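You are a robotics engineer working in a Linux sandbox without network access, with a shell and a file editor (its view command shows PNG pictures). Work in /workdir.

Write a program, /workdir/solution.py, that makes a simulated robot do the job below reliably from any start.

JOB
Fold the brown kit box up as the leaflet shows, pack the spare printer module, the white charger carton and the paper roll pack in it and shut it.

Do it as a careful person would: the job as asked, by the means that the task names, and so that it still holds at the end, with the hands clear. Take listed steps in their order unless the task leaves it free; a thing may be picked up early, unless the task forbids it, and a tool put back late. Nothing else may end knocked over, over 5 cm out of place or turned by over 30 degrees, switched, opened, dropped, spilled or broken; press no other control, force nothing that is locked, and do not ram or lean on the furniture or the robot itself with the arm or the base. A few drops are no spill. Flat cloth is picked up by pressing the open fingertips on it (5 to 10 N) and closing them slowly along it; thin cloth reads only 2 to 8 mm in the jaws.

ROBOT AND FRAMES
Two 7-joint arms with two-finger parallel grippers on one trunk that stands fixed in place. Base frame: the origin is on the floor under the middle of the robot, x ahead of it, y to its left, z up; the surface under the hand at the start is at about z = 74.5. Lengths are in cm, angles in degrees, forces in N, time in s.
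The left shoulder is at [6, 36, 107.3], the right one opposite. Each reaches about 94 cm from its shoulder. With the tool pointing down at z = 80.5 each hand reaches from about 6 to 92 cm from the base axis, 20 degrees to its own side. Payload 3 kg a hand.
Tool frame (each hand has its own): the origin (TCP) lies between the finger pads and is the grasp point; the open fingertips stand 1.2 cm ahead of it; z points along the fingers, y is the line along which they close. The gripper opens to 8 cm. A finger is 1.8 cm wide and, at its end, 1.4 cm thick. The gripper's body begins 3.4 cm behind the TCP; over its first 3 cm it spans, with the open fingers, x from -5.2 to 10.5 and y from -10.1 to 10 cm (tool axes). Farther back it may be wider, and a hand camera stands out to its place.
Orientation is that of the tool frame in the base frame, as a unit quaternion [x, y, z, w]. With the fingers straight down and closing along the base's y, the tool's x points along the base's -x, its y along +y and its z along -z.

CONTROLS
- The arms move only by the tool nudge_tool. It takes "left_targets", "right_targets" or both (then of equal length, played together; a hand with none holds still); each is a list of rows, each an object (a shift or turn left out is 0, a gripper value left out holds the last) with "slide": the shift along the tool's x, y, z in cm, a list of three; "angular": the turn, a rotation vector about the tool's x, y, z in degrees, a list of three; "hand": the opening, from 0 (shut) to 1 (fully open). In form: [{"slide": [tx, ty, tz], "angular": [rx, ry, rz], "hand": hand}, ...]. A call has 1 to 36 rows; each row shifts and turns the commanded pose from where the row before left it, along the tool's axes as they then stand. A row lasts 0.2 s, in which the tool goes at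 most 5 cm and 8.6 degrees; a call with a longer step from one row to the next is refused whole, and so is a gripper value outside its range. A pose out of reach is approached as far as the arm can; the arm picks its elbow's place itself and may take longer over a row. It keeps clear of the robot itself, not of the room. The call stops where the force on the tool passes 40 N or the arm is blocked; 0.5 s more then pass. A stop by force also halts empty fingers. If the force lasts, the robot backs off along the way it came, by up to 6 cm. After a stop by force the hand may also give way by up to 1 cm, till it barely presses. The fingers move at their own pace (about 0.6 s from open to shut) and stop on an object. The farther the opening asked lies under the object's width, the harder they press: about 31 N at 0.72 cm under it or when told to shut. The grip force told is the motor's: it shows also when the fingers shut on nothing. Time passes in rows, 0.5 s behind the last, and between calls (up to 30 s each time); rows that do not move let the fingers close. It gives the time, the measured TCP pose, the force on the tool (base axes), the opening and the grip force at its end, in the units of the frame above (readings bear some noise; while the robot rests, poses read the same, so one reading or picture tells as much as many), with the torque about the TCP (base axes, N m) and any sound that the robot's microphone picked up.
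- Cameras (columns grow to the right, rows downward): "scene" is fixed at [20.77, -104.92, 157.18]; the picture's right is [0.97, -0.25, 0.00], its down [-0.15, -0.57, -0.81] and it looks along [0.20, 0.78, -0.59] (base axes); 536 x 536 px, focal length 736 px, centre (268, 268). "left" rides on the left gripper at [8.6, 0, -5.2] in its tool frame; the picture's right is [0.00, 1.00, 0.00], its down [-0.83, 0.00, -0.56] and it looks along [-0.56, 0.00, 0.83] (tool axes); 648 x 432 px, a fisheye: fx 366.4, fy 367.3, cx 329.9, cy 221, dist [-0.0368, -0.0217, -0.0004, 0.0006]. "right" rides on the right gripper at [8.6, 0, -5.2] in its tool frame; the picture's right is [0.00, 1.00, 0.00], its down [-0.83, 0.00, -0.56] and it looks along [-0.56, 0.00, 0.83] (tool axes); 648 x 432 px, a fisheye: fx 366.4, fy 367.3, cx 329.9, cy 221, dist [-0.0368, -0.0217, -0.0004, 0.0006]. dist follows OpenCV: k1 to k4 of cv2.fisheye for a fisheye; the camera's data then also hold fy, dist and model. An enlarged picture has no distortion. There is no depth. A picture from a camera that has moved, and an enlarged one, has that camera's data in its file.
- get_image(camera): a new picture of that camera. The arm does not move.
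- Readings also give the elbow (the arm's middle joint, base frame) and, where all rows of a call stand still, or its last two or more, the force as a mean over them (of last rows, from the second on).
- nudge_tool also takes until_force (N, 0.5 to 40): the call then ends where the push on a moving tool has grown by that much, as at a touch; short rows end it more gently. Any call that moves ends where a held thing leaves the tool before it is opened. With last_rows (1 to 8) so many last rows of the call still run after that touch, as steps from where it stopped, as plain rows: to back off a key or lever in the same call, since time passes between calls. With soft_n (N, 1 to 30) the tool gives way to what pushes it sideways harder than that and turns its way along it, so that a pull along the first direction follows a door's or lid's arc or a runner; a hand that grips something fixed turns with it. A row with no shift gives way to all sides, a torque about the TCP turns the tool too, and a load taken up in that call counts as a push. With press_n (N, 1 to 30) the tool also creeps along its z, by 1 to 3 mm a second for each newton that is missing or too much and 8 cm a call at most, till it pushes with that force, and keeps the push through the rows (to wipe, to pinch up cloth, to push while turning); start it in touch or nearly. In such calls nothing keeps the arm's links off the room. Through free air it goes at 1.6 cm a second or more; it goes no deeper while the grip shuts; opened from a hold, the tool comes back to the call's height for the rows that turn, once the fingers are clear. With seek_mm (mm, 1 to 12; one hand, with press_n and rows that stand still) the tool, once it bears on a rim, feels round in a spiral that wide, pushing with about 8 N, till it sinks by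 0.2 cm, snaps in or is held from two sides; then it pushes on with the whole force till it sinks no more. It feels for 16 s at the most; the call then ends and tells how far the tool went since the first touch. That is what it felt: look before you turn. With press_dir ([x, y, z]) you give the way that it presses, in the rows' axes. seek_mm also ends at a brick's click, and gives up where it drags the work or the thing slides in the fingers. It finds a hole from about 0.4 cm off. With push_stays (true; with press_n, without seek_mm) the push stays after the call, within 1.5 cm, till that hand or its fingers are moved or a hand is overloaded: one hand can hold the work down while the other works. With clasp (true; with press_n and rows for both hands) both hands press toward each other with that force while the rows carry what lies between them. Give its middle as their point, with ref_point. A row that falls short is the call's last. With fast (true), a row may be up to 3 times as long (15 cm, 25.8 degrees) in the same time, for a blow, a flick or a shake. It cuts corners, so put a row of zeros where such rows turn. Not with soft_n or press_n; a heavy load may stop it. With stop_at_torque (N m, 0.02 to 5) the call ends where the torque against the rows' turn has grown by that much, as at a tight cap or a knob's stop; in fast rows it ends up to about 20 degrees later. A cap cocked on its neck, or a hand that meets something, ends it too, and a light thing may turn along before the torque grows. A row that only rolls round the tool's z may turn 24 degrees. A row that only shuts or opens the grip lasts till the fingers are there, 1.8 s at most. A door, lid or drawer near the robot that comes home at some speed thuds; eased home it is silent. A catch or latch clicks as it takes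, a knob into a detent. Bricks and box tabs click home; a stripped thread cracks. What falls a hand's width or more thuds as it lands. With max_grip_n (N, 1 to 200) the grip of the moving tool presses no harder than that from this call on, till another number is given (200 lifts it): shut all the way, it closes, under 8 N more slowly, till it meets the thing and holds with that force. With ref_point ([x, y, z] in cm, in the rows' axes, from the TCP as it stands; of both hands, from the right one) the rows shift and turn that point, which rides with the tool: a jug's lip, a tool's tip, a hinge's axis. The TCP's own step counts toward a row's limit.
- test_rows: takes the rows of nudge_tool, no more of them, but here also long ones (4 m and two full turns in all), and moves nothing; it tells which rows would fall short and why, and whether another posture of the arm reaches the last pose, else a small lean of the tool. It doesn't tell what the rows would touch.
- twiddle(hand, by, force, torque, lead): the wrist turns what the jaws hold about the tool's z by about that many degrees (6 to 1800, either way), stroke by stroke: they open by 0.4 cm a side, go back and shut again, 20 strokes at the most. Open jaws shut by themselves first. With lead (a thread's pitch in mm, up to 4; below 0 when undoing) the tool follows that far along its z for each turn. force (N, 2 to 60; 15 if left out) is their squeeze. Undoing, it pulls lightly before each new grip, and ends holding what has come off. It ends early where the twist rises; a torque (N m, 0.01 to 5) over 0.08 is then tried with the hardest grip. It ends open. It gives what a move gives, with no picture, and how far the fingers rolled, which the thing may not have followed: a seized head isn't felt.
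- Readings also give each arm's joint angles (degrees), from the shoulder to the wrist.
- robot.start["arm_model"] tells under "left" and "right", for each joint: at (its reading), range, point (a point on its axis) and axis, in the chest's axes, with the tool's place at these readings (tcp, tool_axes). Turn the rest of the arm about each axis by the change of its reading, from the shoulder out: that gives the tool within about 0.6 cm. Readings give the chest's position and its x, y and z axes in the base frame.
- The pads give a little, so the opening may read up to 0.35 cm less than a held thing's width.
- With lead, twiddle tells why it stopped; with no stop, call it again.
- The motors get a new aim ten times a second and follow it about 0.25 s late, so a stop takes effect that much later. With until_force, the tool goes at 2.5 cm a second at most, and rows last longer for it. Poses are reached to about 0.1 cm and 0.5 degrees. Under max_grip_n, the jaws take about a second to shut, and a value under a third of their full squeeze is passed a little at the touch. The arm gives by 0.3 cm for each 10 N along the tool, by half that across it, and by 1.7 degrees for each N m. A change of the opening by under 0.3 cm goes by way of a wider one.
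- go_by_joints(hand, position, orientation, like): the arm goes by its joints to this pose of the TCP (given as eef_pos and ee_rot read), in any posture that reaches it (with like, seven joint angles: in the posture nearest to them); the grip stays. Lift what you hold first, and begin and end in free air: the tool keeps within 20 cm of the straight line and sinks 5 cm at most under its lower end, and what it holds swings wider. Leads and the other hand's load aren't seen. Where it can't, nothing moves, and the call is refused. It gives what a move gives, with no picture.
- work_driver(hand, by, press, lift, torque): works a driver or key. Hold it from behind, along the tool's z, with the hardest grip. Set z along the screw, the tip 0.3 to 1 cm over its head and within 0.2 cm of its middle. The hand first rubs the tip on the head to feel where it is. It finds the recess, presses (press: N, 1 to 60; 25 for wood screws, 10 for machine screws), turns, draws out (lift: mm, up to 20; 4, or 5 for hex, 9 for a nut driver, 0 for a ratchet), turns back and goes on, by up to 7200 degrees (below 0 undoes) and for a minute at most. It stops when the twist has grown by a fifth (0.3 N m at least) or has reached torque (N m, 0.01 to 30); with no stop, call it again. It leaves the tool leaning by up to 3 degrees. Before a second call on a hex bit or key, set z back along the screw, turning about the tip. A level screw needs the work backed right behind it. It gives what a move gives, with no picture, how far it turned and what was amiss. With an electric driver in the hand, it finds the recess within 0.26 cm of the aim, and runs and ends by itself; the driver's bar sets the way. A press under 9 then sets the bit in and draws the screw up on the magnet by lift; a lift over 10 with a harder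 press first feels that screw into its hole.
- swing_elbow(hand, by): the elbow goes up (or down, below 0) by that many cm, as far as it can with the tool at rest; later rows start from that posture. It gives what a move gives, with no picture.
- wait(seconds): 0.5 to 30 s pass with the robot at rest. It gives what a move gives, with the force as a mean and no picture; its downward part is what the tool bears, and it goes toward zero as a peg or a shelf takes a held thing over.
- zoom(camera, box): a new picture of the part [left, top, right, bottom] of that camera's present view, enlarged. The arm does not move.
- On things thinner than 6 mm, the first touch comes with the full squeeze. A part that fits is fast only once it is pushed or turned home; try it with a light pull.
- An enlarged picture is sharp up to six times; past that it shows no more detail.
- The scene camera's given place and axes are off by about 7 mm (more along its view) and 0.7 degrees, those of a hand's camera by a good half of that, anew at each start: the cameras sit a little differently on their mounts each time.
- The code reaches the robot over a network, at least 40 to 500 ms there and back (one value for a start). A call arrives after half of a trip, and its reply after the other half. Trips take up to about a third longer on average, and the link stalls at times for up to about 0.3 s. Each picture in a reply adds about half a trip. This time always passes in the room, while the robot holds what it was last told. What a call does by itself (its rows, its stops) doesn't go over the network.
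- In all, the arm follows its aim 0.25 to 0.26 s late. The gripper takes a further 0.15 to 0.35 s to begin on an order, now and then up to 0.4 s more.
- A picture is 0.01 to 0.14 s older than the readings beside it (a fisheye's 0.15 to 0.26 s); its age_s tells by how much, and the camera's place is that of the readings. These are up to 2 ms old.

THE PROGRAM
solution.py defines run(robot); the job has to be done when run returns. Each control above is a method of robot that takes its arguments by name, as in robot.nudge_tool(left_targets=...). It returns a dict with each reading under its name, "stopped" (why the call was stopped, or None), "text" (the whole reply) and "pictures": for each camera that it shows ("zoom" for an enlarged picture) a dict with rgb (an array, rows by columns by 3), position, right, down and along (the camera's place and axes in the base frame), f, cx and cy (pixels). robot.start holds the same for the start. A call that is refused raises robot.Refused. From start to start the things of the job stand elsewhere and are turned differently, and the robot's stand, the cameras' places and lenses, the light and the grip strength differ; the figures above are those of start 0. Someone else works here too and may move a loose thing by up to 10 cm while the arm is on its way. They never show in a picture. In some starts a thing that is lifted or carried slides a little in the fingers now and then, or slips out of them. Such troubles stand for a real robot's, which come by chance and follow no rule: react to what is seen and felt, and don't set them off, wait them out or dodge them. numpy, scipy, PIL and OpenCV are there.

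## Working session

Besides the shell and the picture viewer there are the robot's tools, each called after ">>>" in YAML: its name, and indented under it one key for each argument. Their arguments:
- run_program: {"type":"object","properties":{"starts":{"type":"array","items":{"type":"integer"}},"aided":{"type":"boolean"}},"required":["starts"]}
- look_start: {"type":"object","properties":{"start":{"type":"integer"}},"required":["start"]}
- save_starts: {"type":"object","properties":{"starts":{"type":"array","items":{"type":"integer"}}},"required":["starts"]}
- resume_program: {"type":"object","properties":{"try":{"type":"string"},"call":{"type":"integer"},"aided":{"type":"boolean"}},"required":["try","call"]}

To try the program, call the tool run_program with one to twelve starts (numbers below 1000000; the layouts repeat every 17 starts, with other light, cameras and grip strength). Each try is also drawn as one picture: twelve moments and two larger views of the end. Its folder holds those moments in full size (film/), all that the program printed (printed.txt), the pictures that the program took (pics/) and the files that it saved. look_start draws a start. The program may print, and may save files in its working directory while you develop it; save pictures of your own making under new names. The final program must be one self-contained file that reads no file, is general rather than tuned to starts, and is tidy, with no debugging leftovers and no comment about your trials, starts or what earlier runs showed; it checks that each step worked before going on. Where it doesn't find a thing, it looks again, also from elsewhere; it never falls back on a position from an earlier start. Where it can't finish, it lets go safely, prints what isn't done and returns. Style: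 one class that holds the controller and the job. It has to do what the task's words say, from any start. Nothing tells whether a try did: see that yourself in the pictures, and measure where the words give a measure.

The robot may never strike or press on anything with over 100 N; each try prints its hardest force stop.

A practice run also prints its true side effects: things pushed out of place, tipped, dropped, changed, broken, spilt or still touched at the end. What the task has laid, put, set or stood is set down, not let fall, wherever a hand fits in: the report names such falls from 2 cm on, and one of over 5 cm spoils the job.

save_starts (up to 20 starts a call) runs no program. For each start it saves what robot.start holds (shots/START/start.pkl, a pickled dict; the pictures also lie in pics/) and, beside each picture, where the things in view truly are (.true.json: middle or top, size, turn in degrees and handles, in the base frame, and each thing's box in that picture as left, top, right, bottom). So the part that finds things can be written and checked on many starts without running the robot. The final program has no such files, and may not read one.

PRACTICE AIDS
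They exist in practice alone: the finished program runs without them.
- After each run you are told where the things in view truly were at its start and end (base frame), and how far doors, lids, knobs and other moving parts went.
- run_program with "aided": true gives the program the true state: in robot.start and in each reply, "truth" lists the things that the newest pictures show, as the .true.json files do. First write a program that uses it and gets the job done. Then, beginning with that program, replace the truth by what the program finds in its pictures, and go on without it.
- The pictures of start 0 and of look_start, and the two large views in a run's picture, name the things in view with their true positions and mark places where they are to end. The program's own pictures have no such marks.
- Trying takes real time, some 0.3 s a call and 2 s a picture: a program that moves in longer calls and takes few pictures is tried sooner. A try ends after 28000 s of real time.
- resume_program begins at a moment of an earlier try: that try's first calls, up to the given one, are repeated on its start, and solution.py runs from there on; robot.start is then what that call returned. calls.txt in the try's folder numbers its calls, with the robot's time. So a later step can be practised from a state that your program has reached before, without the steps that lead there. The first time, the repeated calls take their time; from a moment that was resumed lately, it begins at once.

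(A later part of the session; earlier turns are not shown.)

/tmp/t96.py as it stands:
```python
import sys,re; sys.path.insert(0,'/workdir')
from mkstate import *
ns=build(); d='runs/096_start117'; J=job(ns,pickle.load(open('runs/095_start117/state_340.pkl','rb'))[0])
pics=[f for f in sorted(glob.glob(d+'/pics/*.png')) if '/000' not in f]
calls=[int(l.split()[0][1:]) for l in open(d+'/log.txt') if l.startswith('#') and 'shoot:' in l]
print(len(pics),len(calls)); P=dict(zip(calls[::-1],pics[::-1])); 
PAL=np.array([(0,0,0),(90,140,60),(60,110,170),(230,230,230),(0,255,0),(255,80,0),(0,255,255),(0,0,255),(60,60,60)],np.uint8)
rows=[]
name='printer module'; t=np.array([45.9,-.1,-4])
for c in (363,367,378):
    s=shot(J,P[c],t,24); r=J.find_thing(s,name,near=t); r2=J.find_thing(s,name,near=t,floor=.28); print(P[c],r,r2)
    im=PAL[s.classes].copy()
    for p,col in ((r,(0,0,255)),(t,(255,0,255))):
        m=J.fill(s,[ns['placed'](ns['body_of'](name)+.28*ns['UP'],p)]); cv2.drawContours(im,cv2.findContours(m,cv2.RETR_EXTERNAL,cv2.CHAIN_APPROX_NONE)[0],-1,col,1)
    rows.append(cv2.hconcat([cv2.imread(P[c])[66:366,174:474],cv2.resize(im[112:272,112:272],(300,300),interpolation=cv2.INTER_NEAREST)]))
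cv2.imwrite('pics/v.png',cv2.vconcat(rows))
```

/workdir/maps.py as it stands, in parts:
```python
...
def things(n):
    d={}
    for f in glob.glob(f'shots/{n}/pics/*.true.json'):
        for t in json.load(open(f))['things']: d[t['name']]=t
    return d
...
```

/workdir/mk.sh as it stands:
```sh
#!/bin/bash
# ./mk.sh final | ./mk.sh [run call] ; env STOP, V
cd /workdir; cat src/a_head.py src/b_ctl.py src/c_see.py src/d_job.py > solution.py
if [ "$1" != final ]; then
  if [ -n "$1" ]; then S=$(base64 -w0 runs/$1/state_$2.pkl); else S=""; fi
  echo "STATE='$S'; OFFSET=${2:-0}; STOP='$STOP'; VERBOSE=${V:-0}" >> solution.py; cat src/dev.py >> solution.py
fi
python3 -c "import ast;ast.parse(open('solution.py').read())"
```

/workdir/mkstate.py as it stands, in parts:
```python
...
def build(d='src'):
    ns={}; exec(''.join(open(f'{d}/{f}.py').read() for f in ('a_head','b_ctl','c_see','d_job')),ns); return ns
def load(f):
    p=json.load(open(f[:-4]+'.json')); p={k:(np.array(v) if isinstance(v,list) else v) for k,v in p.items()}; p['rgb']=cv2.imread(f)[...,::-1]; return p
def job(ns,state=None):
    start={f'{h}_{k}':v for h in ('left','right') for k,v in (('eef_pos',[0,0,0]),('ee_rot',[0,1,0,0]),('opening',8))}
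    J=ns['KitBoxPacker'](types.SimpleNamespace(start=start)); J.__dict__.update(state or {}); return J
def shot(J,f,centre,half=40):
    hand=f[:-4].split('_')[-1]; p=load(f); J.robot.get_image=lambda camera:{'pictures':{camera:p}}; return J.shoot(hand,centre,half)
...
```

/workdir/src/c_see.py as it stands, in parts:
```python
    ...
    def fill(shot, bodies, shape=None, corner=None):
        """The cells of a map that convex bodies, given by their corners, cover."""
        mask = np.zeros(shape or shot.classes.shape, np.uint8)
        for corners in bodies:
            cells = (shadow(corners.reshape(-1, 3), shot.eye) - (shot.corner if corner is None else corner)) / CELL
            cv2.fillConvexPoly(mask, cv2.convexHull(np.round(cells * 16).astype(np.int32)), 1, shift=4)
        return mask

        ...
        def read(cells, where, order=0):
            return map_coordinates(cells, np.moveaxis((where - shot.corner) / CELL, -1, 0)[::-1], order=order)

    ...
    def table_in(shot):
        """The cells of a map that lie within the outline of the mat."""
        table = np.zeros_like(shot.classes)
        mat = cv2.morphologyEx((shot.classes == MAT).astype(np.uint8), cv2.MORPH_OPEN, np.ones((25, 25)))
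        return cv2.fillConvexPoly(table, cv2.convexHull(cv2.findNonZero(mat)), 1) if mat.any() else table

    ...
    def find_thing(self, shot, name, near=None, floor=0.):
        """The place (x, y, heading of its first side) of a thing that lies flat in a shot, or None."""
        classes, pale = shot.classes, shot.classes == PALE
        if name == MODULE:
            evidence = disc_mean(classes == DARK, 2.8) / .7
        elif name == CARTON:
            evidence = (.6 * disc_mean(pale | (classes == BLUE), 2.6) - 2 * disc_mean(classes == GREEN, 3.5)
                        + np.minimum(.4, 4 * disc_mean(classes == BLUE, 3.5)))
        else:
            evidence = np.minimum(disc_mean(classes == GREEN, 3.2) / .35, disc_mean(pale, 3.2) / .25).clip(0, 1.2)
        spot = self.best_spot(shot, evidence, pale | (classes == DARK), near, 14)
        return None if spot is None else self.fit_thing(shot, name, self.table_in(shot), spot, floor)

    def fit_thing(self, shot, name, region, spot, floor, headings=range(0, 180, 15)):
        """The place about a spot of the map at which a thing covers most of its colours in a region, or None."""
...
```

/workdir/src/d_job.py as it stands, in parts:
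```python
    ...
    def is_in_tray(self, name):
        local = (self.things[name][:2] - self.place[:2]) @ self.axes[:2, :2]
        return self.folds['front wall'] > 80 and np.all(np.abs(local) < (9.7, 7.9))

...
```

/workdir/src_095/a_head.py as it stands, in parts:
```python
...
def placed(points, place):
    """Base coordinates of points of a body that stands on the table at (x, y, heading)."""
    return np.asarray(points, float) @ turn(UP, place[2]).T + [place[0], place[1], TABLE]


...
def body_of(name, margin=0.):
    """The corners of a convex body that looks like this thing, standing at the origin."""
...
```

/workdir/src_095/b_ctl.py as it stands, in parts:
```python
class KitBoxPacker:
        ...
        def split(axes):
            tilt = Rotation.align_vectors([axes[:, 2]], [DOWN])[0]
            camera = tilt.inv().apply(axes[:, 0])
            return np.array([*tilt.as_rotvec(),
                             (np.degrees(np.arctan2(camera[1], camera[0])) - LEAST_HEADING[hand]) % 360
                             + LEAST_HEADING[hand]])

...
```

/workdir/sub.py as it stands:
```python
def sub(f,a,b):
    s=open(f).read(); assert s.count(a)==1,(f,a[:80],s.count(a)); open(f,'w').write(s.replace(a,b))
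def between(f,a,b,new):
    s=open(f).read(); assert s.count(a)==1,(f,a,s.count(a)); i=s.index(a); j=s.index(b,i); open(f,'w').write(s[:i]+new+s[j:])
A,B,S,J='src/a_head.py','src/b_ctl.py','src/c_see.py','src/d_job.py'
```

View /workdir/pics/v.png

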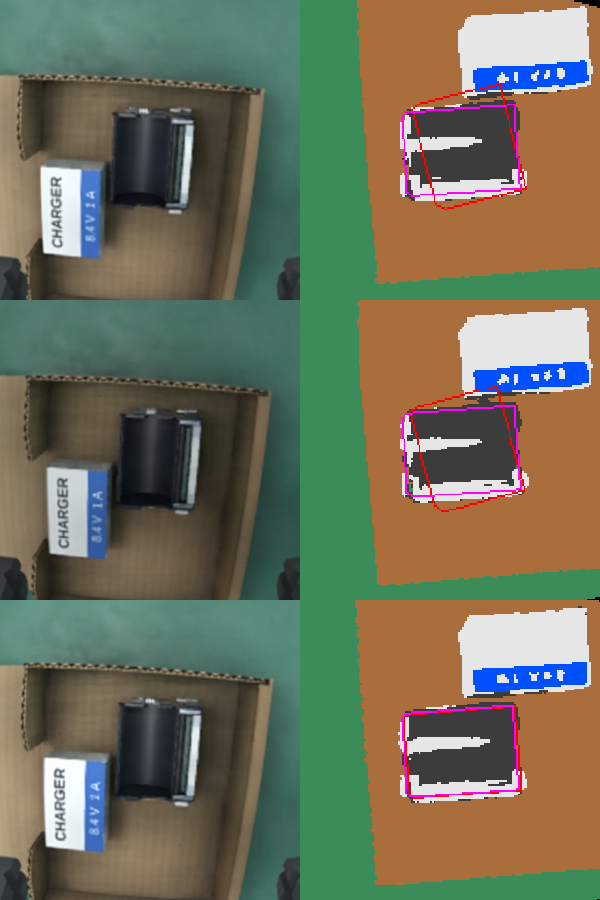

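```bash
cd /workdir && python3 - <<'E'
exec(open('sub.py').read())
sub(S,"""        return None if spot is None else self.fit_thing(shot, name, self.table_in(shot), spot, floor)
""","""        packed = [placed(body_of(other, .5), place) for other, place in self.things.items()
                  if other != name and self.is_in_tray(other)]
        region = self.table_in(shot) * (1 - self.fill(shot, packed))
        return None if spot is None else self.fit_thing(shot, name, region, spot, floor)
""")
E
python3 /tmp/t96.py
cat > t_tray.py <<'E'
import sys,re,os; sys.path.insert(0,'/workdir')
from mkstate import *
NS=[build(d) for d in sys.argv[2:]]; errs=[[] for _ in NS]
for d in sorted(sum((glob.glob(f'runs/{r}_start*') for r in sys.argv[1].split(',')),[])):
    if not os.path.exists(d+'/log.txt'): continue
    pics=[f for f in sorted(glob.glob(d+'/pics/*.png')) if '/000' not in f]; k=-1; st=None
    for l in open(d+'/log.txt'):
        if l.startswith('== '): 
            f=f"{d}/state_{l.split()[-1]}.pkl"; st=pickle.load(open(f,'rb'))[0] if os.path.exists(f) else None; step=l
        if l.startswith('#'):
            if 'shoot:' in l: k+=1; last=prev
            elif 'look:' in l: prev=l
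        m=re.match(r'   find (.*?) (\[.*?\]|None) true \[\(\[(.*?)\], (.*?), (\d+)\)',l)
        if not m or not st or not step.startswith('== pack') or 'look_for' in last: continue
        name=m[1]; t=np.array([*map(float,m[3].split(',')[:2]),float(m[4])]); out=[]
        if np.linalg.norm(t[:2]-st['place'][:2])>9: continue
        for ns,e in zip(NS,errs):
            J=job(ns,st); s=shot(J,pics[k],t,24); r=J.find_thing(s,name,near=t,floor=.28*('stow:' in last.split('<')[1]))
            x=np.full(3,99.) if r is None else np.array([*(r-t)[:2],(r[2]-t[2]+90*(name=='paper roll pack')+90)%180-90]); e.append(x); out.append(x)
        if np.any(np.abs(out[0]-out[-1])>(.15,.15,3)) or np.any(np.abs(out[-1])>(.4,.4,6)): print(pics[k],name,*out)
for e in errs:
    x=np.abs(e); print(len(x),np.median(x,0),np.percentile(x,95,axis=0),x.max(0))
E
time python3 t_tray.py 090,092,093,095 src_095 src
```

```text
21 20
runs/096_start117/pics/415_left.png [ 46.06   0.03 176.2 ] [ 45.95   0.   177.26]
runs/096_start117/pics/419_left.png [ 46.04   0.05 175.58] [ 45.93  -0.01 176.43]
runs/096_start117/pics/430_left.png [ 46.01   0.   174.95] [ 45.9    0.03 175.83]
runs/090_start58/pics/497_left.png printer module [99. 99. 99.] [99. 99. 99.]
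runs/090_start58/pics/514_left.png charger carton [99. 99. 99.] [99. 99. 99.]
runs/090_start58/pics/530_left.png paper roll pack [99. 99. 99.] [99. 99. 99.]
45 [0.09 0.07 0.71] [79.26 79.24 79.78] [99. 99. 99.]
45 [0.09 0.08 0.63] [79.27 79.24 79.78] [99. 99. 99.]
real	0m10.851s
user	0m10.502s
sys	0m0.430s
```

```bash
cd /workdir && ./mk.sh final && awk 'length>120' solution.py; wc -l solution.py; rm -rf src_097; cp -r src src_097
```

```text
1582 solution.py
```

>>> run_program:
  starts: [204,205,206,207,208,209,210,211,212,213,214,215]

```text
start 204: the program ran to its end; ended at 931 s after 384 calls; force stops 1, the hardest at 40 N; side effects: none; picture: runs/097_start204/film.png
truly, at the start (base frame, cm): brown kit box middle [42.0, -9.6, 74.6], turned 175.0 degrees; spare printer module middle [67.0, 12.7, 76.1], turned 109.0 degrees; brown kit box inside top [42.0, -9.8, 74.8], turned 175.0 degrees; white charger carton middle [32.3, 21.2, 75.9], turned -143.0 degrees; paper roll pack middle [46.4, 25.8, 76.0], turned 125.0 degrees; brown kit box left side middle [54.2, -10.7, 74.6], turned to 0.0 degrees (shut 90.0, open 0.0); brown kit box left back ear middle [53.3, -21.1, 74.6], turned to 0.0 degrees (shut 90.0, open 0.0); brown kit box left front ear middle [55.1, -0.2, 74.6], turned to -0.0 degrees (shut 90.0, open 0.0); leaflet middle [75.0, -16.0, 87.8], turned -83.0 degrees; brown kit box back wall middle [41.1, -20.1, 74.6], turned to -0.0 degrees (shut 90.0, open 0.0); brown kit box front wall middle [43.0, 0.8, 74.6], turned to -0.0 degrees (shut 90.0, open 0.0); brown kit box wall top middle [43.2, 3.7, 74.6], turned to -0.0 degrees (shut 90.0, open 0.0); brown kit box inner wall middle [43.5, 6.5, 74.6], turned to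 -0.0 degrees (shut 90.0, open 0.0); brown kit box left lid wing middle [51.4, -31.3, 74.6], turned to 0.0 degrees (shut 90.0, open 0.0); brown kit box right side middle [29.9, -8.6, 74.6], turned to 0.0 degrees (shut 90.0, open 0.0); brown kit box lid middle [40.3, -30.0, 74.6], turned to 0.0 degrees (shut 90.0, open 0.0)
truly, at the end (base frame, cm): brown kit box middle [50.3, -1.5, 74.6], turned 177.0 degrees; spare printer module middle [45.8, 0.1, 76.4], turned 178.0 degrees; brown kit box wall top middle [50.7, 6.1, 79.8], turned to 84.7 degrees (shut 90.0, open 0.0); long card divider middle [44.8, -70.5, 77.0], turned 0.0 degrees; brown kit box front wall middle [50.7, 6.4, 77.2], turned to 89.5 degrees (shut 90.0, open 0.0); brown kit box inner wall middle [50.7, 5.7, 77.3], turned to 94.4 degrees (shut 90.0, open 0.0); brown kit box lid flap middle [50.6, 5.2, 77.1], turned to 85.3 degrees (shut 90.0, open 0.0); short card divider middle [44.8, -75.0, 77.0], turned 0.0 degrees; divider holder middle [44.8, -75.0, 75.4], turned -90.0 degrees; brown kit box right side middle [40.7, -1.1, 77.2], turned to 89.7 degrees (shut 90.0, open 0.0); brown kit box lid middle [50.3, -2.2, 79.5], turned to 94.4 degrees (shut 90.0, open 0.0); brown kit box right lid wing middle [41.2, -1.6, 77.5], turned to 92.6 degrees (shut 90.0, open 0.0); short card divider middle [44.8, -79.5, 77.0], turned 0.0 degrees; brown kit box left side middle [60.0, -2.0, 77.2], turned to 89.8 degrees (shut 90.0, open 0.0)
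truly, parts that move: brown kit box left side turns from 90 (shut) to 0 (open) degrees: 0 at the start, 0 to 152.1 on the way, 89.8 at the end; brown kit box left back ear turns from 90 (shut) to 0 (open) degrees: 0 at the start, -48.7 to 159 on the way, 89.5 at the end; brown kit box left front ear turns from 90 (shut) to 0 (open) degrees: -0 at the start, -49.5 to 153.6 on the way, 89.6 at the end; brown kit box back wall turns from 90 (shut) to 0 (open) degrees: -0 at the start, -8.5 to 90.6 on the way, 87.7 at the end; brown kit box front wall turns from 90 (shut) to 0 (open) degrees: -0 at the start, -0 to 90.5 on the way, 89.5 at the end; brown kit box wall top turns from 90 (shut) to 0 (open) degrees: -0 at the start, -0 to 98.1 on the way, 84.7 at the end; brown kit box inner wall turns from 90 (shut) to 0 (open) degrees: -0 at the start, -0 to 110 on the way, 94.4 at the end; brown kit box left lid wing turns from 90 (shut) to 0 (open) degrees: 0 at the start, 0 to 164 on the way, 92.3 at the end
pack the paper roll pack: stopped in row 4 (left hand): the held thing left the tool; the commanded pose is now the measured one
The box is folded, packed and shut.

start 205: the program ran to its end; ended at 869 s after 361 calls; force stops 0; side effects: none; picture: runs/097_start205/film.png
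truly, at the start (base frame, cm): brown kit box middle [51.8, -21.7, 74.6], turned 170.0 degrees; spare printer module middle [50.4, 9.1, 76.1], turned 137.0 degrees; brown kit box inside top [51.7, -21.9, 74.8], turned 170.0 degrees; white charger carton middle [37.9, 16.3, 75.9], turned -82.0 degrees; paper roll pack middle [33.8, 4.7, 76.0], turned -156.0 degrees; brown kit box left back ear middle [61.9, -34.2, 74.6], turned to 0.0 degrees (shut 90.0, open 0.0); brown kit box back wall middle [49.9, -32.0, 74.6], turned to -0.0 degrees (shut 90.0, open 0.0); brown kit box left side middle [63.8, -23.9, 74.6], turned to 0.0 degrees (shut 90.0, open 0.0); brown kit box left lid wing middle [59.0, -44.2, 74.6], turned to 0.0 degrees (shut 90.0, open 0.0); brown kit box lid middle [48.1, -41.8, 74.6], turned to 0.0 degrees (shut 90.0, open 0.0); leaflet middle [80.5, -24.2, 87.8], turned -104.0 degrees; brown kit box right back ear middle [37.9, -29.8, 74.6], turned to 0.0 degrees (shut 90.0, open 0.0); brown kit box left front ear middle [65.7, -13.6, 74.6], turned to -0.0 degrees (shut 90.0, open 0.0); brown kit box front wall middle [53.7, -11.4, 74.6], turned to -0.0 degrees (shut 90.0, open 0.0); brown kit box lid flap middle [46.3, -51.2, 74.6], turned to 0.0 degrees (shut 90.0, open 0.0); brown kit box right lid wing middle [37.0, -40.1, 74.6], turned to 0.0 degrees (shut 90.0, open 0.0)
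truly, at the end (base frame, cm): brown kit box middle [50.1, -1.7, 74.6], turned 177.0 degrees; spare printer module middle [45.9, -0.1, 76.4], turned 177.0 degrees; brown kit box wall top middle [50.5, 5.9, 79.8], turned to 85.5 degrees (shut 90.0, open 0.0); brown kit box front wall middle [50.5, 6.2, 77.2], turned to 89.5 degrees (shut 90.0, open 0.0); brown kit box inner wall middle [50.5, 5.5, 77.3], turned to 93.6 degrees (shut 90.0, open 0.0); brown kit box lid flap middle [50.5, 5.1, 77.0], turned to 85.1 degrees (shut 90.0, open 0.0); brown kit box right side middle [40.5, -1.1, 77.2], turned to 90.7 degrees (shut 90.0, open 0.0); brown kit box lid middle [50.0, -2.4, 79.4], turned to 94.6 degrees (shut 90.0, open 0.0); brown kit box right lid wing middle [40.9, -1.6, 77.5], turned to 92.4 degrees (shut 90.0, open 0.0); long card divider middle [49.8, -80.5, 77.0], turned 0.0 degrees; brown kit box left side middle [59.7, -2.2, 77.2], turned to 90.5 degrees (shut 90.0, open 0.0); short card divider middle [49.8, -85.0, 77.0], turned 0.0 degrees
truly, parts that move: brown kit box left back ear turns from 90 (shut) to 0 (open) degrees: 0 at the start, -51.9 to 157.6 on the way, 89.5 at the end; brown kit box back wall turns from 90 (shut) to 0 (open) degrees: -0 at the start, -6.5 to 90.5 on the way, 87.7 at the end; brown kit box left side turns from 90 (shut) to 0 (open) degrees: 0 at the start, 0 to 153 on the way, 90.5 at the end; brown kit box left lid wing turns from 90 (shut) to 0 (open) degrees: 0 at the start, 0 to 163.8 on the way, 92.1 at the end; brown kit box lid turns from 90 (shut) to 0 (open) degrees: 0 at the start, -0.5 to 94.6 on the way, 94.6 at the end; brown kit box right back ear turns from 90 (shut) to 0 (open) degrees: 0 at the start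, -53.5 to 157.5 on the way, 89.5 at the end; brown kit box left front ear turns from 90 (shut) to 0 (open) degrees: -0 at the start, -52.8 to 154.7 on the way, 89.6 at the end; brown kit box front wall turns from 90 (shut) to 0 (open) degrees: -0 at the start, -0 to 90.5 on the way, 89.5 at the end
The box is folded, packed and shut.

start 206: the program ran to its end; ended at 896 s after 388 calls; force stops 0; side effects: none; picture: runs/097_start206/film.png
truly, at the start (base frame, cm): brown kit box middle [48.6, -14.1, 74.6], turned 167.0 degrees; spare printer module middle [54.5, 13.3, 76.1], turned 167.0 degrees; brown kit box inside top [48.6, -14.3, 74.8], turned 167.0 degrees; white charger carton middle [31.6, 4.3, 75.9], turned 112.0 degrees; paper roll pack middle [42.6, 13.5, 76.0], turned -54.0 degrees; leaflet middle [73.0, -26.8, 87.8], turned -95.0 degrees; brown kit box inner wall middle [52.2, 1.7, 74.6], turned to -0.0 degrees (shut 90.0, open 0.0); brown kit box wall top middle [51.5, -1.1, 74.6], turned to -0.0 degrees (shut 90.0, open 0.0); brown kit box left back ear middle [58.2, -27.0, 74.6], turned to 0.0 degrees (shut 90.0, open 0.0); brown kit box front wall middle [50.9, -3.9, 74.6], turned to -0.0 degrees (shut 90.0, open 0.0); brown kit box left lid wing middle [54.9, -36.8, 74.6], turned to 0.0 degrees (shut 90.0, open 0.0); brown kit box left side middle [60.5, -16.8, 74.6], turned to 0.0 degrees (shut 90.0, open 0.0); brown kit box right front ear middle [39.0, -1.2, 74.6], turned to -0.0 degrees (shut 90.0, open 0.0); brown kit box left front ear middle [62.8, -6.6, 74.6], turned to -0.0 degrees (shut 90.0, open 0.0); brown kit box back wall middle [46.3, -24.3, 74.6], turned to -0.0 degrees (shut 90.0, open 0.0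); brown kit box lid middle [44.1, -34.1, 74.6], turned to 0.0 degrees (shut 90.0, open 0.0)
truly, at the end (base frame, cm): brown kit box middle [50.1, -1.5, 74.6], turned 177.0 degrees; spare printer module middle [45.6, 0.0, 76.4], turned 176.0 degrees; brown kit box wall top middle [50.5, 6.1, 79.8], turned to 82.4 degrees (shut 90.0, open 0.0); brown kit box front wall middle [50.5, 6.5, 77.2], turned to 89.5 degrees (shut 90.0, open 0.0); brown kit box inner wall middle [50.5, 5.8, 77.3], turned to 96.8 degrees (shut 90.0, open 0.0); brown kit box lid flap middle [50.5, 5.3, 77.0], turned to 84.8 degrees (shut 90.0, open 0.0); brown kit box right side middle [40.4, -0.9, 77.2], turned to 90.0 degrees (shut 90.0, open 0.0); brown kit box lid middle [50.0, -2.2, 79.4], turned to 94.8 degrees (shut 90.0, open 0.0); brown kit box right lid wing middle [40.9, -1.4, 77.5], turned to 91.9 degrees (shut 90.0, open 0.0); leaflet middle [73.0, -26.8, 87.8], turned -95.0 degrees; long card divider middle [44.8, -80.5, 77.0], turned 0.0 degrees; brown kit box left side middle [59.7, -2.0, 77.2], turned to 90.4 degrees (shut 90.0, open 0.0); short card divider middle [44.8, -85.0, 77.0], turned 0.0 degrees
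truly, parts that move: brown kit box inner wall turns from 90 (shut) to 0 (open) degrees: -0 at the start, -0 to 112.1 on the way, 96.8 at the end; brown kit box wall top turns from 90 (shut) to 0 (open) degrees: -0 at the start, -0 to 98.3 on the way, 82.4 at the end; brown kit box left back ear turns from 90 (shut) to 0 (open) degrees: 0 at the start, -51.3 to 156.6 on the way, 89.5 at the end; brown kit box front wall turns from 90 (shut) to 0 (open) degrees: -0 at the start, -0 to 90.5 on the way, 89.5 at the end; brown kit box left lid wing turns from 90 (shut) to 0 (open) degrees: 0 at the start, 0 to 163.2 on the way, 91.3 at the end; brown kit box left side turns from 90 (shut) to 0 (open) degrees: 0 at the start, 0 to 153 on the way, 90.4 at the end; brown kit box right front ear turns from 90 (shut) to 0 (open) degrees: -0 at the start, -48.5 to 155.1 on the way, 89.6 at the end; brown kit box left front ear turns from 90 (shut) to 0 (open) degrees: -0 at the start, -52.8 to 154.3 on the way, 89.6 at the end
The box is folded, packed and shut.

start 207: the program ran to its end; ended at 869 s after 384 calls; force stops 2, the hardest at 40 N; side effects: none; picture: runs/097_start207/film.png
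truly, at the start (base frame, cm): brown kit box middle [60.0, -9.9, 74.6], turned 175.0 degrees; spare printer module middle [67.6, 24.9, 76.1], turned 148.0 degrees; brown kit box inside top [60.0, -10.0, 74.8], turned 175.0 degrees; white charger carton middle [50.9, 13.4, 75.9], turned -171.0 degrees; paper roll pack middle [42.6, 27.2, 76.0], turned 110.0 degrees; brown kit box back wall middle [59.1, -20.3, 74.6], turned to -0.0 degrees (shut 90.0, open 0.0); brown kit box left side middle [72.2, -10.9, 74.6], turned to 0.0 degrees (shut 90.0, open 0.0); brown kit box left back ear middle [71.3, -21.3, 74.6], turned to 0.0 degrees (shut 90.0, open 0.0); brown kit box front wall middle [60.9, 0.6, 74.6], turned to -0.0 degrees (shut 90.0, open 0.0); brown kit box right side middle [47.8, -8.9, 74.6], turned to 0.0 degrees (shut 90.0, open 0.0); leaflet middle [88.6, -10.8, 87.8], turned -78.0 degrees; brown kit box right back ear middle [47.0, -19.3, 74.6], turned to 0.0 degrees (shut 90.0, open 0.0); brown kit box lid middle [58.3, -30.2, 74.6], turned to 0.0 degrees (shut 90.0, open 0.0); brown kit box left front ear middle [73.0, -0.4, 74.6], turned to -0.0 degrees (shut 90.0, open 0.0); brown kit box wall top middle [61.1, 3.4, 74.6], turned to -0.0 degrees (shut 90.0, open 0.0); brown kit box left lid wing middle [69.4, -31.5, 74.6], turned to 0.0 degrees (shut 90.0, open 0.0)
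truly, at the end (base frame, cm): brown kit box middle [50.1, -1.7, 74.6], turned 176.0 degrees; spare printer module middle [45.8, -0.1, 76.4], turned 178.0 degrees; brown kit box wall top middle [50.5, 5.9, 79.8], turned to 85.1 degrees (shut 90.0, open 0.0); brown kit box right front ear middle [43.8, 6.3, 77.2], turned to 89.6 degrees (shut 90.0, open 0.0); brown kit box front wall middle [50.6, 6.2, 77.2], turned to 89.5 degrees (shut 90.0, open 0.0); long card divider middle [54.8, -70.5, 77.0], turned 0.0 degrees; brown kit box inner wall middle [50.5, 5.5, 77.3], turned to 94.1 degrees (shut 90.0, open 0.0); brown kit box lid flap middle [50.5, 5.0, 77.1], turned to 85.3 degrees (shut 90.0, open 0.0); short card divider middle [54.8, -75.0, 77.0], turned 0.0 degrees; divider holder middle [54.8, -75.0, 75.4], turned -90.0 degrees; brown kit box right side middle [40.4, -1.1, 77.2], turned to 90.1 degrees (shut 90.0, open 0.0); brown kit box lid middle [50.0, -2.4, 79.5], turned to 94.5 degrees (shut 90.0, open 0.0); brown kit box right lid wing middle [40.9, -1.6, 77.5], turned to 92.8 degrees (shut 90.0, open 0.0); short card divider middle [54.8, -79.5, 77.0], turned 0.0 degrees; brown kit box left side middle [59.7, -2.3, 77.2], turned to 90.2 degrees (shut 90.0, open 0.0)
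truly, parts that move: brown kit box back wall turns from 90 (shut) to 0 (open) degrees: -0 at the start, -8.7 to 90.5 on the way, 87.7 at the end; brown kit box left side turns from 90 (shut) to 0 (open) degrees: 0 at the start, 0 to 152.7 on the way, 90.2 at the end; brown kit box left back ear turns from 90 (shut) to 0 (open) degrees: 0 at the start, -50.3 to 160.2 on the way, 89.5 at the end; brown kit box front wall turns from 90 (shut) to 0 (open) degrees: -0 at the start, -0 to 90.5 on the way, 89.5 at the end; brown kit box right side turns from 90 (shut) to 0 (open) degrees: 0 at the start, -0.3 to 153.5 on the way, 90.1 at the end; brown kit box right back ear turns from 90 (shut) to 0 (open) degrees: 0 at the start, -54.4 to 158.6 on the way, 89.5 at the end; brown kit box lid turns from 90 (shut) to 0 (open) degrees: 0 at the start, -0.6 to 94.5 on the way, 94.5 at the end; brown kit box left front ear turns from 90 (shut) to 0 (open) degrees: -0 at the start, -51.7 to 155 on the way, 89.6 at the end
clear the work area: stopped in row 2 (left hand): the held thing left the tool; the commanded pose is now the measured one
fold the far wing: stopped in row 2 (left hand): the force on the tool passed its limit at 40 N (the readings are from after the stop); the commanded pose is now the measured one
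The box is folded, packed and shut.

start 208: the program ran to its end; ended at 768 s after 328 calls; force stops 0; side effects: none; picture: runs/097_start208/film.png
truly, at the start (base frame, cm): brown kit box middle [41.2, -12.5, 74.6], turned 163.0 degrees; spare printer module middle [60.2, 15.9, 76.1], turned -143.0 degrees; brown kit box inside top [41.2, -12.7, 74.8], turned 163.0 degrees; white charger carton middle [46.8, 19.5, 75.9], turned 86.0 degrees; paper roll pack middle [37.7, 16.5, 76.0], turned -37.0 degrees; brown kit box left side middle [52.9, -16.0, 74.6], turned to 0.0 degrees (shut 90.0, open 0.0); brown kit box left back ear middle [49.9, -26.0, 74.6], turned to 0.0 degrees (shut 90.0, open 0.0); brown kit box back wall middle [38.2, -22.5, 74.6], turned to -0.0 degrees (shut 90.0, open 0.0); brown kit box left front ear middle [55.9, -6.0, 74.6], turned to -0.0 degrees (shut 90.0, open 0.0); brown kit box front wall middle [44.2, -2.5, 74.6], turned to -0.0 degrees (shut 90.0, open 0.0); brown kit box wall top middle [45.1, 0.3, 74.6], turned to -0.0 degrees (shut 90.0, open 0.0); brown kit box left lid wing middle [45.9, -35.6, 74.6], turned to 0.0 degrees (shut 90.0, open 0.0); leaflet middle [76.4, -18.3, 87.8], turned -87.0 degrees; brown kit box lid middle [35.3, -32.1, 74.6], turned to -0.0 degrees (shut 90.0, open 0.0); brown kit box inner wall middle [45.9, 3.0, 74.6], turned to -0.0 degrees (shut 90.0, open 0.0); brown kit box right side middle [29.5, -9.0, 74.6], turned to 0.0 degrees (shut 90.0, open 0.0)
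truly, at the end (base frame, cm): brown kit box middle [50.1, -1.5, 74.6], turned 177.0 degrees; spare printer module middle [45.7, 0.0, 76.4], turned 176.0 degrees; brown kit box wall top middle [50.6, 6.1, 79.8], turned to 85.5 degrees (shut 90.0, open 0.0); long card divider middle [44.8, -70.5, 77.0], turned 0.0 degrees; brown kit box front wall middle [50.6, 6.5, 77.2], turned to 89.5 degrees (shut 90.0, open 0.0); brown kit box inner wall middle [50.5, 5.8, 77.3], turned to 93.7 degrees (shut 90.0, open 0.0); brown kit box lid flap middle [50.5, 5.3, 77.1], turned to 85.2 degrees (shut 90.0, open 0.0); short card divider middle [44.8, -75.0, 77.0], turned 0.0 degrees; divider holder middle [44.8, -75.0, 75.4], turned -90.0 degrees; brown kit box right side middle [40.5, -0.9, 77.2], turned to 90.6 degrees (shut 90.0, open 0.0); brown kit box lid middle [50.1, -2.2, 79.5], turned to 94.5 degrees (shut 90.0, open 0.0); brown kit box right lid wing middle [41.0, -1.4, 77.5], turned to 91.4 degrees (shut 90.0, open 0.0); short card divider middle [44.8, -79.5, 77.0], turned 0.0 degrees; brown kit box left side middle [59.8, -2.0, 77.2], turned to 89.6 degrees (shut 90.0, open 0.0)
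truly, parts that move: brown kit box left side turns from 90 (shut) to 0 (open) degrees: 0 at the start, 0 to 148.8 on the way, 89.6 at the end; brown kit box left back ear turns from 90 (shut) to 0 (open) degrees: 0 at the start, -31.6 to 157.8 on the way, 89.7 at the end; brown kit box back wall turns from 90 (shut) to 0 (open) degrees: -0 at the start, -7.4 to 90.6 on the way, 87.6 at the end; brown kit box left front ear turns from 90 (shut) to 0 (open) degrees: -0 at the start, -36.6 to 152.7 on the way, 89.6 at the end; brown kit box front wall turns from 90 (shut) to 0 (open) degrees: -0 at the start, -0 to 90.5 on the way, 89.5 at the end; brown kit box wall top turns from 90 (shut) to 0 (open) degrees: -0 at the start, -0 to 98.1 on the way, 85.5 at the end; brown kit box left lid wing turns from 90 (shut) to 0 (open) degrees: 0 at the start, 0 to 162.9 on the way, 91.1 at the end; brown kit box lid turns from 90 (shut) to 0 (open) degrees: -0 at the start, -0.6 to 94.5 on the way, 94.5 at the end
The box is folded, packed and shut.

start 209: the program ran to its end; ended at 957 s after 395 calls; force stops 2, the hardest at 40 N; side effects: none; picture: runs/097_start209/film.png
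truly, at the start (base frame, cm): brown kit box middle [48.4, -15.5, 74.6], turned -179.0 degrees; spare printer module middle [61.4, 11.8, 76.1], turned -77.0 degrees; brown kit box inside top [48.4, -15.6, 74.8], turned -179.0 degrees; white charger carton middle [47.5, 15.0, 75.9], turned 87.0 degrees; paper roll pack middle [49.7, 26.7, 76.0], turned 41.0 degrees; brown kit box left back ear middle [60.8, -25.6, 74.6], turned to 0.0 degrees (shut 90.0, open 0.0); brown kit box left side middle [60.6, -15.1, 74.6], turned to 0.0 degrees (shut 90.0, open 0.0); brown kit box back wall middle [48.6, -25.9, 74.6], turned to -0.0 degrees (shut 90.0, open 0.0); leaflet middle [78.9, -21.0, 87.8], turned -97.0 degrees; brown kit box left lid wing middle [60.0, -35.9, 74.6], turned to 0.0 degrees (shut 90.0, open 0.0); brown kit box lid middle [48.9, -35.9, 74.6], turned to 0.0 degrees (shut 90.0, open 0.0); brown kit box left front ear middle [60.3, -4.7, 74.6], turned to -0.0 degrees (shut 90.0, open 0.0); brown kit box front wall middle [48.1, -5.0, 74.6], turned to -0.0 degrees (shut 90.0, open 0.0); brown kit box right back ear middle [36.4, -26.2, 74.6], turned to 0.0 degrees (shut 90.0, open 0.0); brown kit box right side middle [36.1, -15.8, 74.6], turned to 0.0 degrees (shut 90.0, open 0.0); brown kit box wall top middle [48.0, -2.1, 74.6], turned to -0.0 degrees (shut 90.0, open 0.0)
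truly, at the end (base frame, cm): brown kit box middle [50.1, -1.2, 74.6], turned 178.0 degrees; spare printer module middle [45.8, 0.0, 76.4], turned -2.0 degrees; brown kit box wall top middle [50.5, 6.4, 79.8], turned to 82.9 degrees (shut 90.0, open 0.0); long card divider middle [49.8, -70.5, 77.0], turned 0.0 degrees; brown kit box front wall middle [50.5, 6.7, 77.2], turned to 89.5 degrees (shut 90.0, open 0.0); brown kit box inner wall middle [50.4, 6.0, 77.3], turned to 96.4 degrees (shut 90.0, open 0.0); brown kit box lid flap middle [50.4, 5.5, 77.1], turned to 85.2 degrees (shut 90.0, open 0.0); short card divider middle [49.8, -75.0, 77.0], turned 0.0 degrees; divider holder middle [49.8, -75.0, 75.4], turned -90.0 degrees; brown kit box lid middle [50.1, -1.9, 79.5], turned to 94.4 degrees (shut 90.0, open 0.0); brown kit box right side middle [40.5, -0.8, 77.2], turned to 90.6 degrees (shut 90.0, open 0.0); brown kit box right lid wing middle [41.0, -1.3, 77.5], turned to 91.9 degrees (shut 90.0, open 0.0); short card divider middle [49.8, -79.5, 77.0], turned 0.0 degrees; brown kit box left side middle [59.8, -1.6, 77.2], turned to 90.2 degrees (shut 90.0, open 0.0)
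truly, parts that move: brown kit box left back ear turns from 90 (shut) to 0 (open) degrees: 0 at the start, -50.6 to 159.3 on the way, 89.5 at the end; brown kit box left side turns from 90 (shut) to 0 (open) degrees: 0 at the start, 0 to 152.5 on the way, 90.2 at the end; brown kit box back wall turns from 90 (shut) to 0 (open) degrees: -0 at the start, -8.7 to 90.6 on the way, 87.6 at the end; brown kit box left lid wing turns from 90 (shut) to 0 (open) degrees: 0 at the start, 0 to 163.2 on the way, 91.6 at the end; brown kit box lid turns from 90 (shut) to 0 (open) degrees: 0 at the start, -0.6 to 94.4 on the way, 94.4 at the end; brown kit box left front ear turns from 90 (shut) to 0 (open) degrees: -0 at the start, -51.1 to 155 on the way, 89.6 at the end; brown kit box front wall turns from 90 (shut) to 0 (open) degrees: -0 at the start, -0 to 90.5 on the way, 89.5 at the end; brown kit box right back ear turns from 90 (shut) to 0 (open) degrees: 0 at the start, -53.2 to 159.3 on the way, 89.5 at the end
fold the near wing: stopped in row 3 (left hand): the force on the tool passed its limit at 40 N (the readings are from after the stop); the commanded pose is now the measured one
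pack the charger carton: stopped in row 1 (left hand): the held thing left the tool; the commanded pose is now the measured one
The box is folded, packed and shut.

start 210: the program ran to its end; ended at 863 s after 385 calls; force stops 1, the hardest at 40 N; side effects: none; picture: runs/097_start210/film.png
truly, at the start (base frame, cm): brown kit box middle [43.1, -12.7, 74.6], turned 168.0 degrees; spare printer module middle [67.7, -6.2, 76.1], turned 168.0 degrees; brown kit box inside top [43.1, -12.9, 74.8], turned 168.0 degrees; white charger carton middle [51.5, 12.8, 75.9], turned -51.0 degrees; paper roll pack middle [37.4, 15.2, 76.0], turned -96.0 degrees; brown kit box left back ear middle [52.8, -25.5, 74.6], turned to 0.0 degrees (shut 90.0, open 0.0); brown kit box left side middle [55.0, -15.3, 74.6], turned to 0.0 degrees (shut 90.0, open 0.0); brown kit box left lid wing middle [49.6, -35.4, 74.6], turned to 0.0 degrees (shut 90.0, open 0.0); brown kit box back wall middle [40.9, -23.0, 74.6], turned to -0.0 degrees (shut 90.0, open 0.0); brown kit box inner wall middle [46.6, 3.1, 74.6], turned to -0.0 degrees (shut 90.0, open 0.0); brown kit box left front ear middle [57.3, -5.1, 74.6], turned to -0.0 degrees (shut 90.0, open 0.0); brown kit box lid middle [38.7, -32.7, 74.6], turned to -0.0 degrees (shut 90.0, open 0.0); brown kit box wall top middle [46.0, 0.3, 74.6], turned to -0.0 degrees (shut 90.0, open 0.0); leaflet middle [84.4, -20.2, 87.8], turned -89.0 degrees; brown kit box front wall middle [45.3, -2.5, 74.6], turned to -0.0 degrees (shut 90.0, open 0.0); brown kit box right front ear middle [33.4, 0.2, 74.6], turned to -0.0 degrees (shut 90.0, open 0.0)
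truly, at the end (base frame, cm): brown kit box middle [50.4, -1.0, 74.6], turned 176.0 degrees; spare printer module middle [46.3, 0.7, 76.4], turned 175.0 degrees; brown kit box wall top middle [50.9, 6.6, 79.8], turned to 87.3 degrees (shut 90.0, open 0.0); brown kit box right front ear middle [44.2, 7.0, 77.2], turned to 89.6 degrees (shut 90.0, open 0.0); brown kit box front wall middle [51.0, 6.9, 77.2], turned to 89.4 degrees (shut 90.0, open 0.0); brown kit box inner wall middle [50.9, 6.2, 77.3], turned to 91.9 degrees (shut 90.0, open 0.0); brown kit box lid flap middle [50.9, 5.8, 77.0], turned to 84.9 degrees (shut 90.0, open 0.0); brown kit box right side middle [40.8, -0.3, 77.2], turned to 89.7 degrees (shut 90.0, open 0.0); brown kit box lid middle [50.4, -1.7, 79.4], turned to 94.9 degrees (shut 90.0, open 0.0); brown kit box right lid wing middle [41.2, -0.8, 77.4], turned to 89.9 degrees (shut 90.0, open 0.0); long card divider middle [49.8, -80.5, 77.0], turned 0.0 degrees; brown kit box left side middle [60.1, -1.6, 77.2], turned to 90.3 degrees (shut 90.0, open 0.0); short card divider middle [49.8, -85.0, 77.0], turned 0.0 degrees; brown kit box right back ear middle [43.2, -8.1, 77.2], turned to 89.6 degrees (shut 90.0, open 0.0)
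truly, parts that move: brown kit box left back ear turns from 90 (shut) to 0 (open) degrees: 0 at the start, -51.7 to 159.1 on the way, 89.5 at the end; brown kit box left side turns from 90 (shut) to 0 (open) degrees: 0 at the start, 0 to 153.2 on the way, 90.3 at the end; brown kit box left lid wing turns from 90 (shut) to 0 (open) degrees: 0 at the start, 0 to 164.3 on the way, 91.8 at the end; brown kit box back wall turns from 90 (shut) to 0 (open) degrees: -0 at the start, -8.8 to 90.5 on the way, 87.7 at the end; brown kit box inner wall turns from 90 (shut) to 0 (open) degrees: -0 at the start, -0 to 107.5 on the way, 91.9 at the end; brown kit box left front ear turns from 90 (shut) to 0 (open) degrees: -0 at the start, -53.6 to 154.4 on the way, 89.6 at the end; brown kit box lid turns from 90 (shut) to 0 (open) degrees: -0 at the start, -0.5 to 94.9 on the way, 94.9 at the end; brown kit box wall top turns from 90 (shut) to 0 (open) degrees: -0 at the start, -0 to 97.9 on the way, 87.3 at the end
The box is folded, packed and shut.

start 211: the program ran to its end; ended at 919 s after 410 calls; force stops 2, the hardest at 40 N; side effects: none; picture: runs/097_start211/film.png
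truly, at the start (base frame, cm): brown kit box middle [55.0, -20.4, 74.6], turned 153.0 degrees; spare printer module middle [61.0, 24.9, 76.1], turned 99.0 degrees; brown kit box inside top [54.9, -20.5, 74.8], turned 153.0 degrees; white charger carton middle [54.7, 6.5, 75.9], turned 115.0 degrees; paper roll pack middle [44.6, 7.9, 76.0], turned 88.0 degrees; brown kit box right side middle [44.1, -14.8, 74.6], turned to 0.0 degrees (shut 90.0, open 0.0); brown kit box right back ear middle [39.3, -24.0, 74.6], turned to 0.0 degrees (shut 90.0, open 0.0); brown kit box back wall middle [50.1, -29.7, 74.6], turned to -0.0 degrees (shut 90.0, open 0.0); brown kit box right front ear middle [48.9, -5.4, 74.6], turned to -0.0 degrees (shut 90.0, open 0.0); brown kit box front wall middle [59.8, -11.1, 74.6], turned to -0.0 degrees (shut 90.0, open 0.0); brown kit box right lid wing middle [35.5, -33.7, 74.6], turned to 0.0 degrees (shut 90.0, open 0.0); brown kit box wall top middle [61.1, -8.5, 74.6], turned to -0.0 degrees (shut 90.0, open 0.0); brown kit box lid middle [45.6, -38.5, 74.6], turned to -0.0 degrees (shut 90.0, open 0.0); brown kit box left side middle [65.8, -26.0, 74.6], turned to 0.0 degrees (shut 90.0, open 0.0); brown kit box left back ear middle [61.0, -35.2, 74.6], turned to 0.0 degrees (shut 90.0, open 0.0); brown kit box inner wall middle [62.4, -6.0, 74.6], turned to -0.0 degrees (shut 90.0, open 0.0)
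truly, at the end (base frame, cm): brown kit box middle [50.4, -0.5, 74.6], turned -179.0 degrees; brown kit box wall top middle [50.4, 7.1, 79.8], turned to 85.2 degrees (shut 90.0, open 0.0); brown kit box front wall middle [50.4, 7.4, 77.2], turned to 89.5 degrees (shut 90.0, open 0.0); brown kit box inner wall middle [50.4, 6.8, 77.3], turned to 94.9 degrees (shut 90.0, open 0.0); brown kit box lid flap middle [50.4, 6.3, 77.0], turned to 84.1 degrees (shut 90.0, open 0.0); long card divider middle [54.8, -75.5, 77.0], turned 0.0 degrees; brown kit box lid middle [50.4, -1.2, 79.4], turned to 94.7 degrees (shut 90.0, open 0.0); brown kit box right side middle [40.8, -0.6, 77.2], turned to 89.9 degrees (shut 90.0, open 0.0); brown kit box right lid wing middle [41.3, -1.1, 77.5], turned to 92.9 degrees (shut 90.0, open 0.0); short card divider middle [54.8, -80.0, 77.0], turned 0.0 degrees; brown kit box left side middle [60.1, -0.4, 77.2], turned to 90.4 degrees (shut 90.0, open 0.0); divider holder middle [54.8, -80.0, 75.4], turned -90.0 degrees
truly, parts that move: brown kit box right side turns from 90 (shut) to 0 (open) degrees: 0 at the start, -0.4 to 153.2 on the way, 89.9 at the end; brown kit box right back ear turns from 90 (shut) to 0 (open) degrees: 0 at the start, -53.4 to 155.7 on the way, 89.5 at the end; brown kit box back wall turns from 90 (shut) to 0 (open) degrees: -0 at the start, -10.9 to 90.5 on the way, 87.7 at the end; brown kit box right front ear turns from 90 (shut) to 0 (open) degrees: -0 at the start, -51.8 to 154 on the way, 89.6 at the end; brown kit box front wall turns from 90 (shut) to 0 (open) degrees: -0 at the start, -0 to 90.6 on the way, 89.5 at the end; brown kit box right lid wing turns from 90 (shut) to 0 (open) degrees: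 0 at the start, 0 to 164.8 on the way, 92.9 at the end; brown kit box wall top turns from 90 (shut) to 0 (open) degrees: -0 at the start, -0 to 98.3 on the way, 85.2 at the end; brown kit box lid turns from 90 (shut) to 0 (open) degrees: -0 at the start, -0.5 to 94.9 on the way, 94.7 at the end
shut the lid: did not take
The box is folded, packed and shut.

start 212: the program ran to its end; ended at 852 s after 366 calls; force stops 0; side effects: none; picture: runs/097_start212/film.png
truly, at the start (base frame, cm): brown kit box middle [52.4, -18.3, 74.6], turned 161.0 degrees; spare printer module middle [75.4, 2.8, 76.1], turned -22.0 degrees; brown kit box inside top [52.4, -18.4, 74.8], turned 161.0 degrees; white charger carton middle [57.1, 8.4, 75.9], turned -5.0 degrees; paper roll pack middle [46.5, 18.2, 76.0], turned 124.0 degrees; brown kit box back wall middle [49.1, -28.2, 74.6], turned to -0.0 degrees (shut 90.0, open 0.0); brown kit box left back ear middle [60.7, -32.0, 74.6], turned to 0.0 degrees (shut 90.0, open 0.0); brown kit box left side middle [64.0, -22.2, 74.6], turned to 0.0 degrees (shut 90.0, open 0.0); brown kit box lid middle [45.9, -37.6, 74.6], turned to 0.0 degrees (shut 90.0, open 0.0); brown kit box right back ear middle [37.6, -24.2, 74.6], turned to 0.0 degrees (shut 90.0, open 0.0); brown kit box right side middle [40.9, -14.3, 74.6], turned to 0.0 degrees (shut 90.0, open 0.0); brown kit box left lid wing middle [56.4, -41.5, 74.6], turned to 0.0 degrees (shut 90.0, open 0.0); brown kit box front wall middle [55.8, -8.3, 74.6], turned to -0.0 degrees (shut 90.0, open 0.0); brown kit box right lid wing middle [35.2, -34.3, 74.6], turned to 0.0 degrees (shut 90.0, open 0.0); brown kit box wall top middle [56.7, -5.6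, 74.6], turned to -0.0 degrees (shut 90.0, open 0.0); brown kit box left front ear middle [67.4, -12.2, 74.6], turned to -0.0 degrees (shut 90.0, open 0.0)
truly, at the end (base frame, cm): brown kit box middle [50.2, -1.4, 74.6], turned 177.0 degrees; spare printer module middle [45.4, -0.1, 76.4], turned -4.0 degrees; brown kit box wall top middle [50.6, 6.2, 79.7], turned to 91.7 degrees (shut 90.0, open 0.0); brown kit box front wall middle [50.6, 6.5, 77.2], turned to 89.5 degrees (shut 90.0, open 0.0); brown kit box inner wall middle [50.6, 5.8, 77.2], turned to 87.5 degrees (shut 90.0, open 0.0); brown kit box lid flap middle [50.6, 5.4, 77.0], turned to 85.0 degrees (shut 90.0, open 0.0); brown kit box right side middle [40.6, -0.9, 77.2], turned to 90.8 degrees (shut 90.0, open 0.0); brown kit box lid middle [50.2, -2.1, 79.4], turned to 94.7 degrees (shut 90.0, open 0.0); brown kit box right lid wing middle [41.1, -1.4, 77.5], turned to 92.8 degrees (shut 90.0, open 0.0); long card divider middle [49.8, -80.5, 77.0], turned 0.0 degrees; brown kit box left side middle [59.8, -1.9, 77.2], turned to 90.3 degrees (shut 90.0, open 0.0); short card divider middle [49.8, -85.0, 77.0], turned 0.0 degrees
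truly, parts that move: brown kit box back wall turns from 90 (shut) to 0 (open) degrees: -0 at the start, -6.3 to 90.6 on the way, 87.7 at the end; brown kit box left back ear turns from 90 (shut) to 0 (open) degrees: 0 at the start, -52.5 to 156.5 on the way, 89.5 at the end; brown kit box left side turns from 90 (shut) to 0 (open) degrees: 0 at the start, 0 to 153.3 on the way, 90.3 at the end; brown kit box lid turns from 90 (shut) to 0 (open) degrees: 0 at the start, -0.6 to 94.8 on the way, 94.7 at the end; brown kit box right back ear turns from 90 (shut) to 0 (open) degrees: 0 at the start, -54.3 to 165 on the way, 89.5 at the end; brown kit box right side turns from 90 (shut) to 0 (open) degrees: 0 at the start, 0 to 153.5 on the way, 90.8 at the end; brown kit box left lid wing turns from 90 (shut) to 0 (open) degrees: 0 at the start, 0 to 163 on the way, 91.8 at the end; brown kit box front wall turns from 90 (shut) to 0 (open) degrees: -0 at the start, -0 to 90.6 on the way, 89.5 at the end
The box is folded, packed and shut.

start 213: the program ran to its end; ended at 924 s after 359 calls; force stops 0; side effects: none; picture: runs/097_start213/film.png
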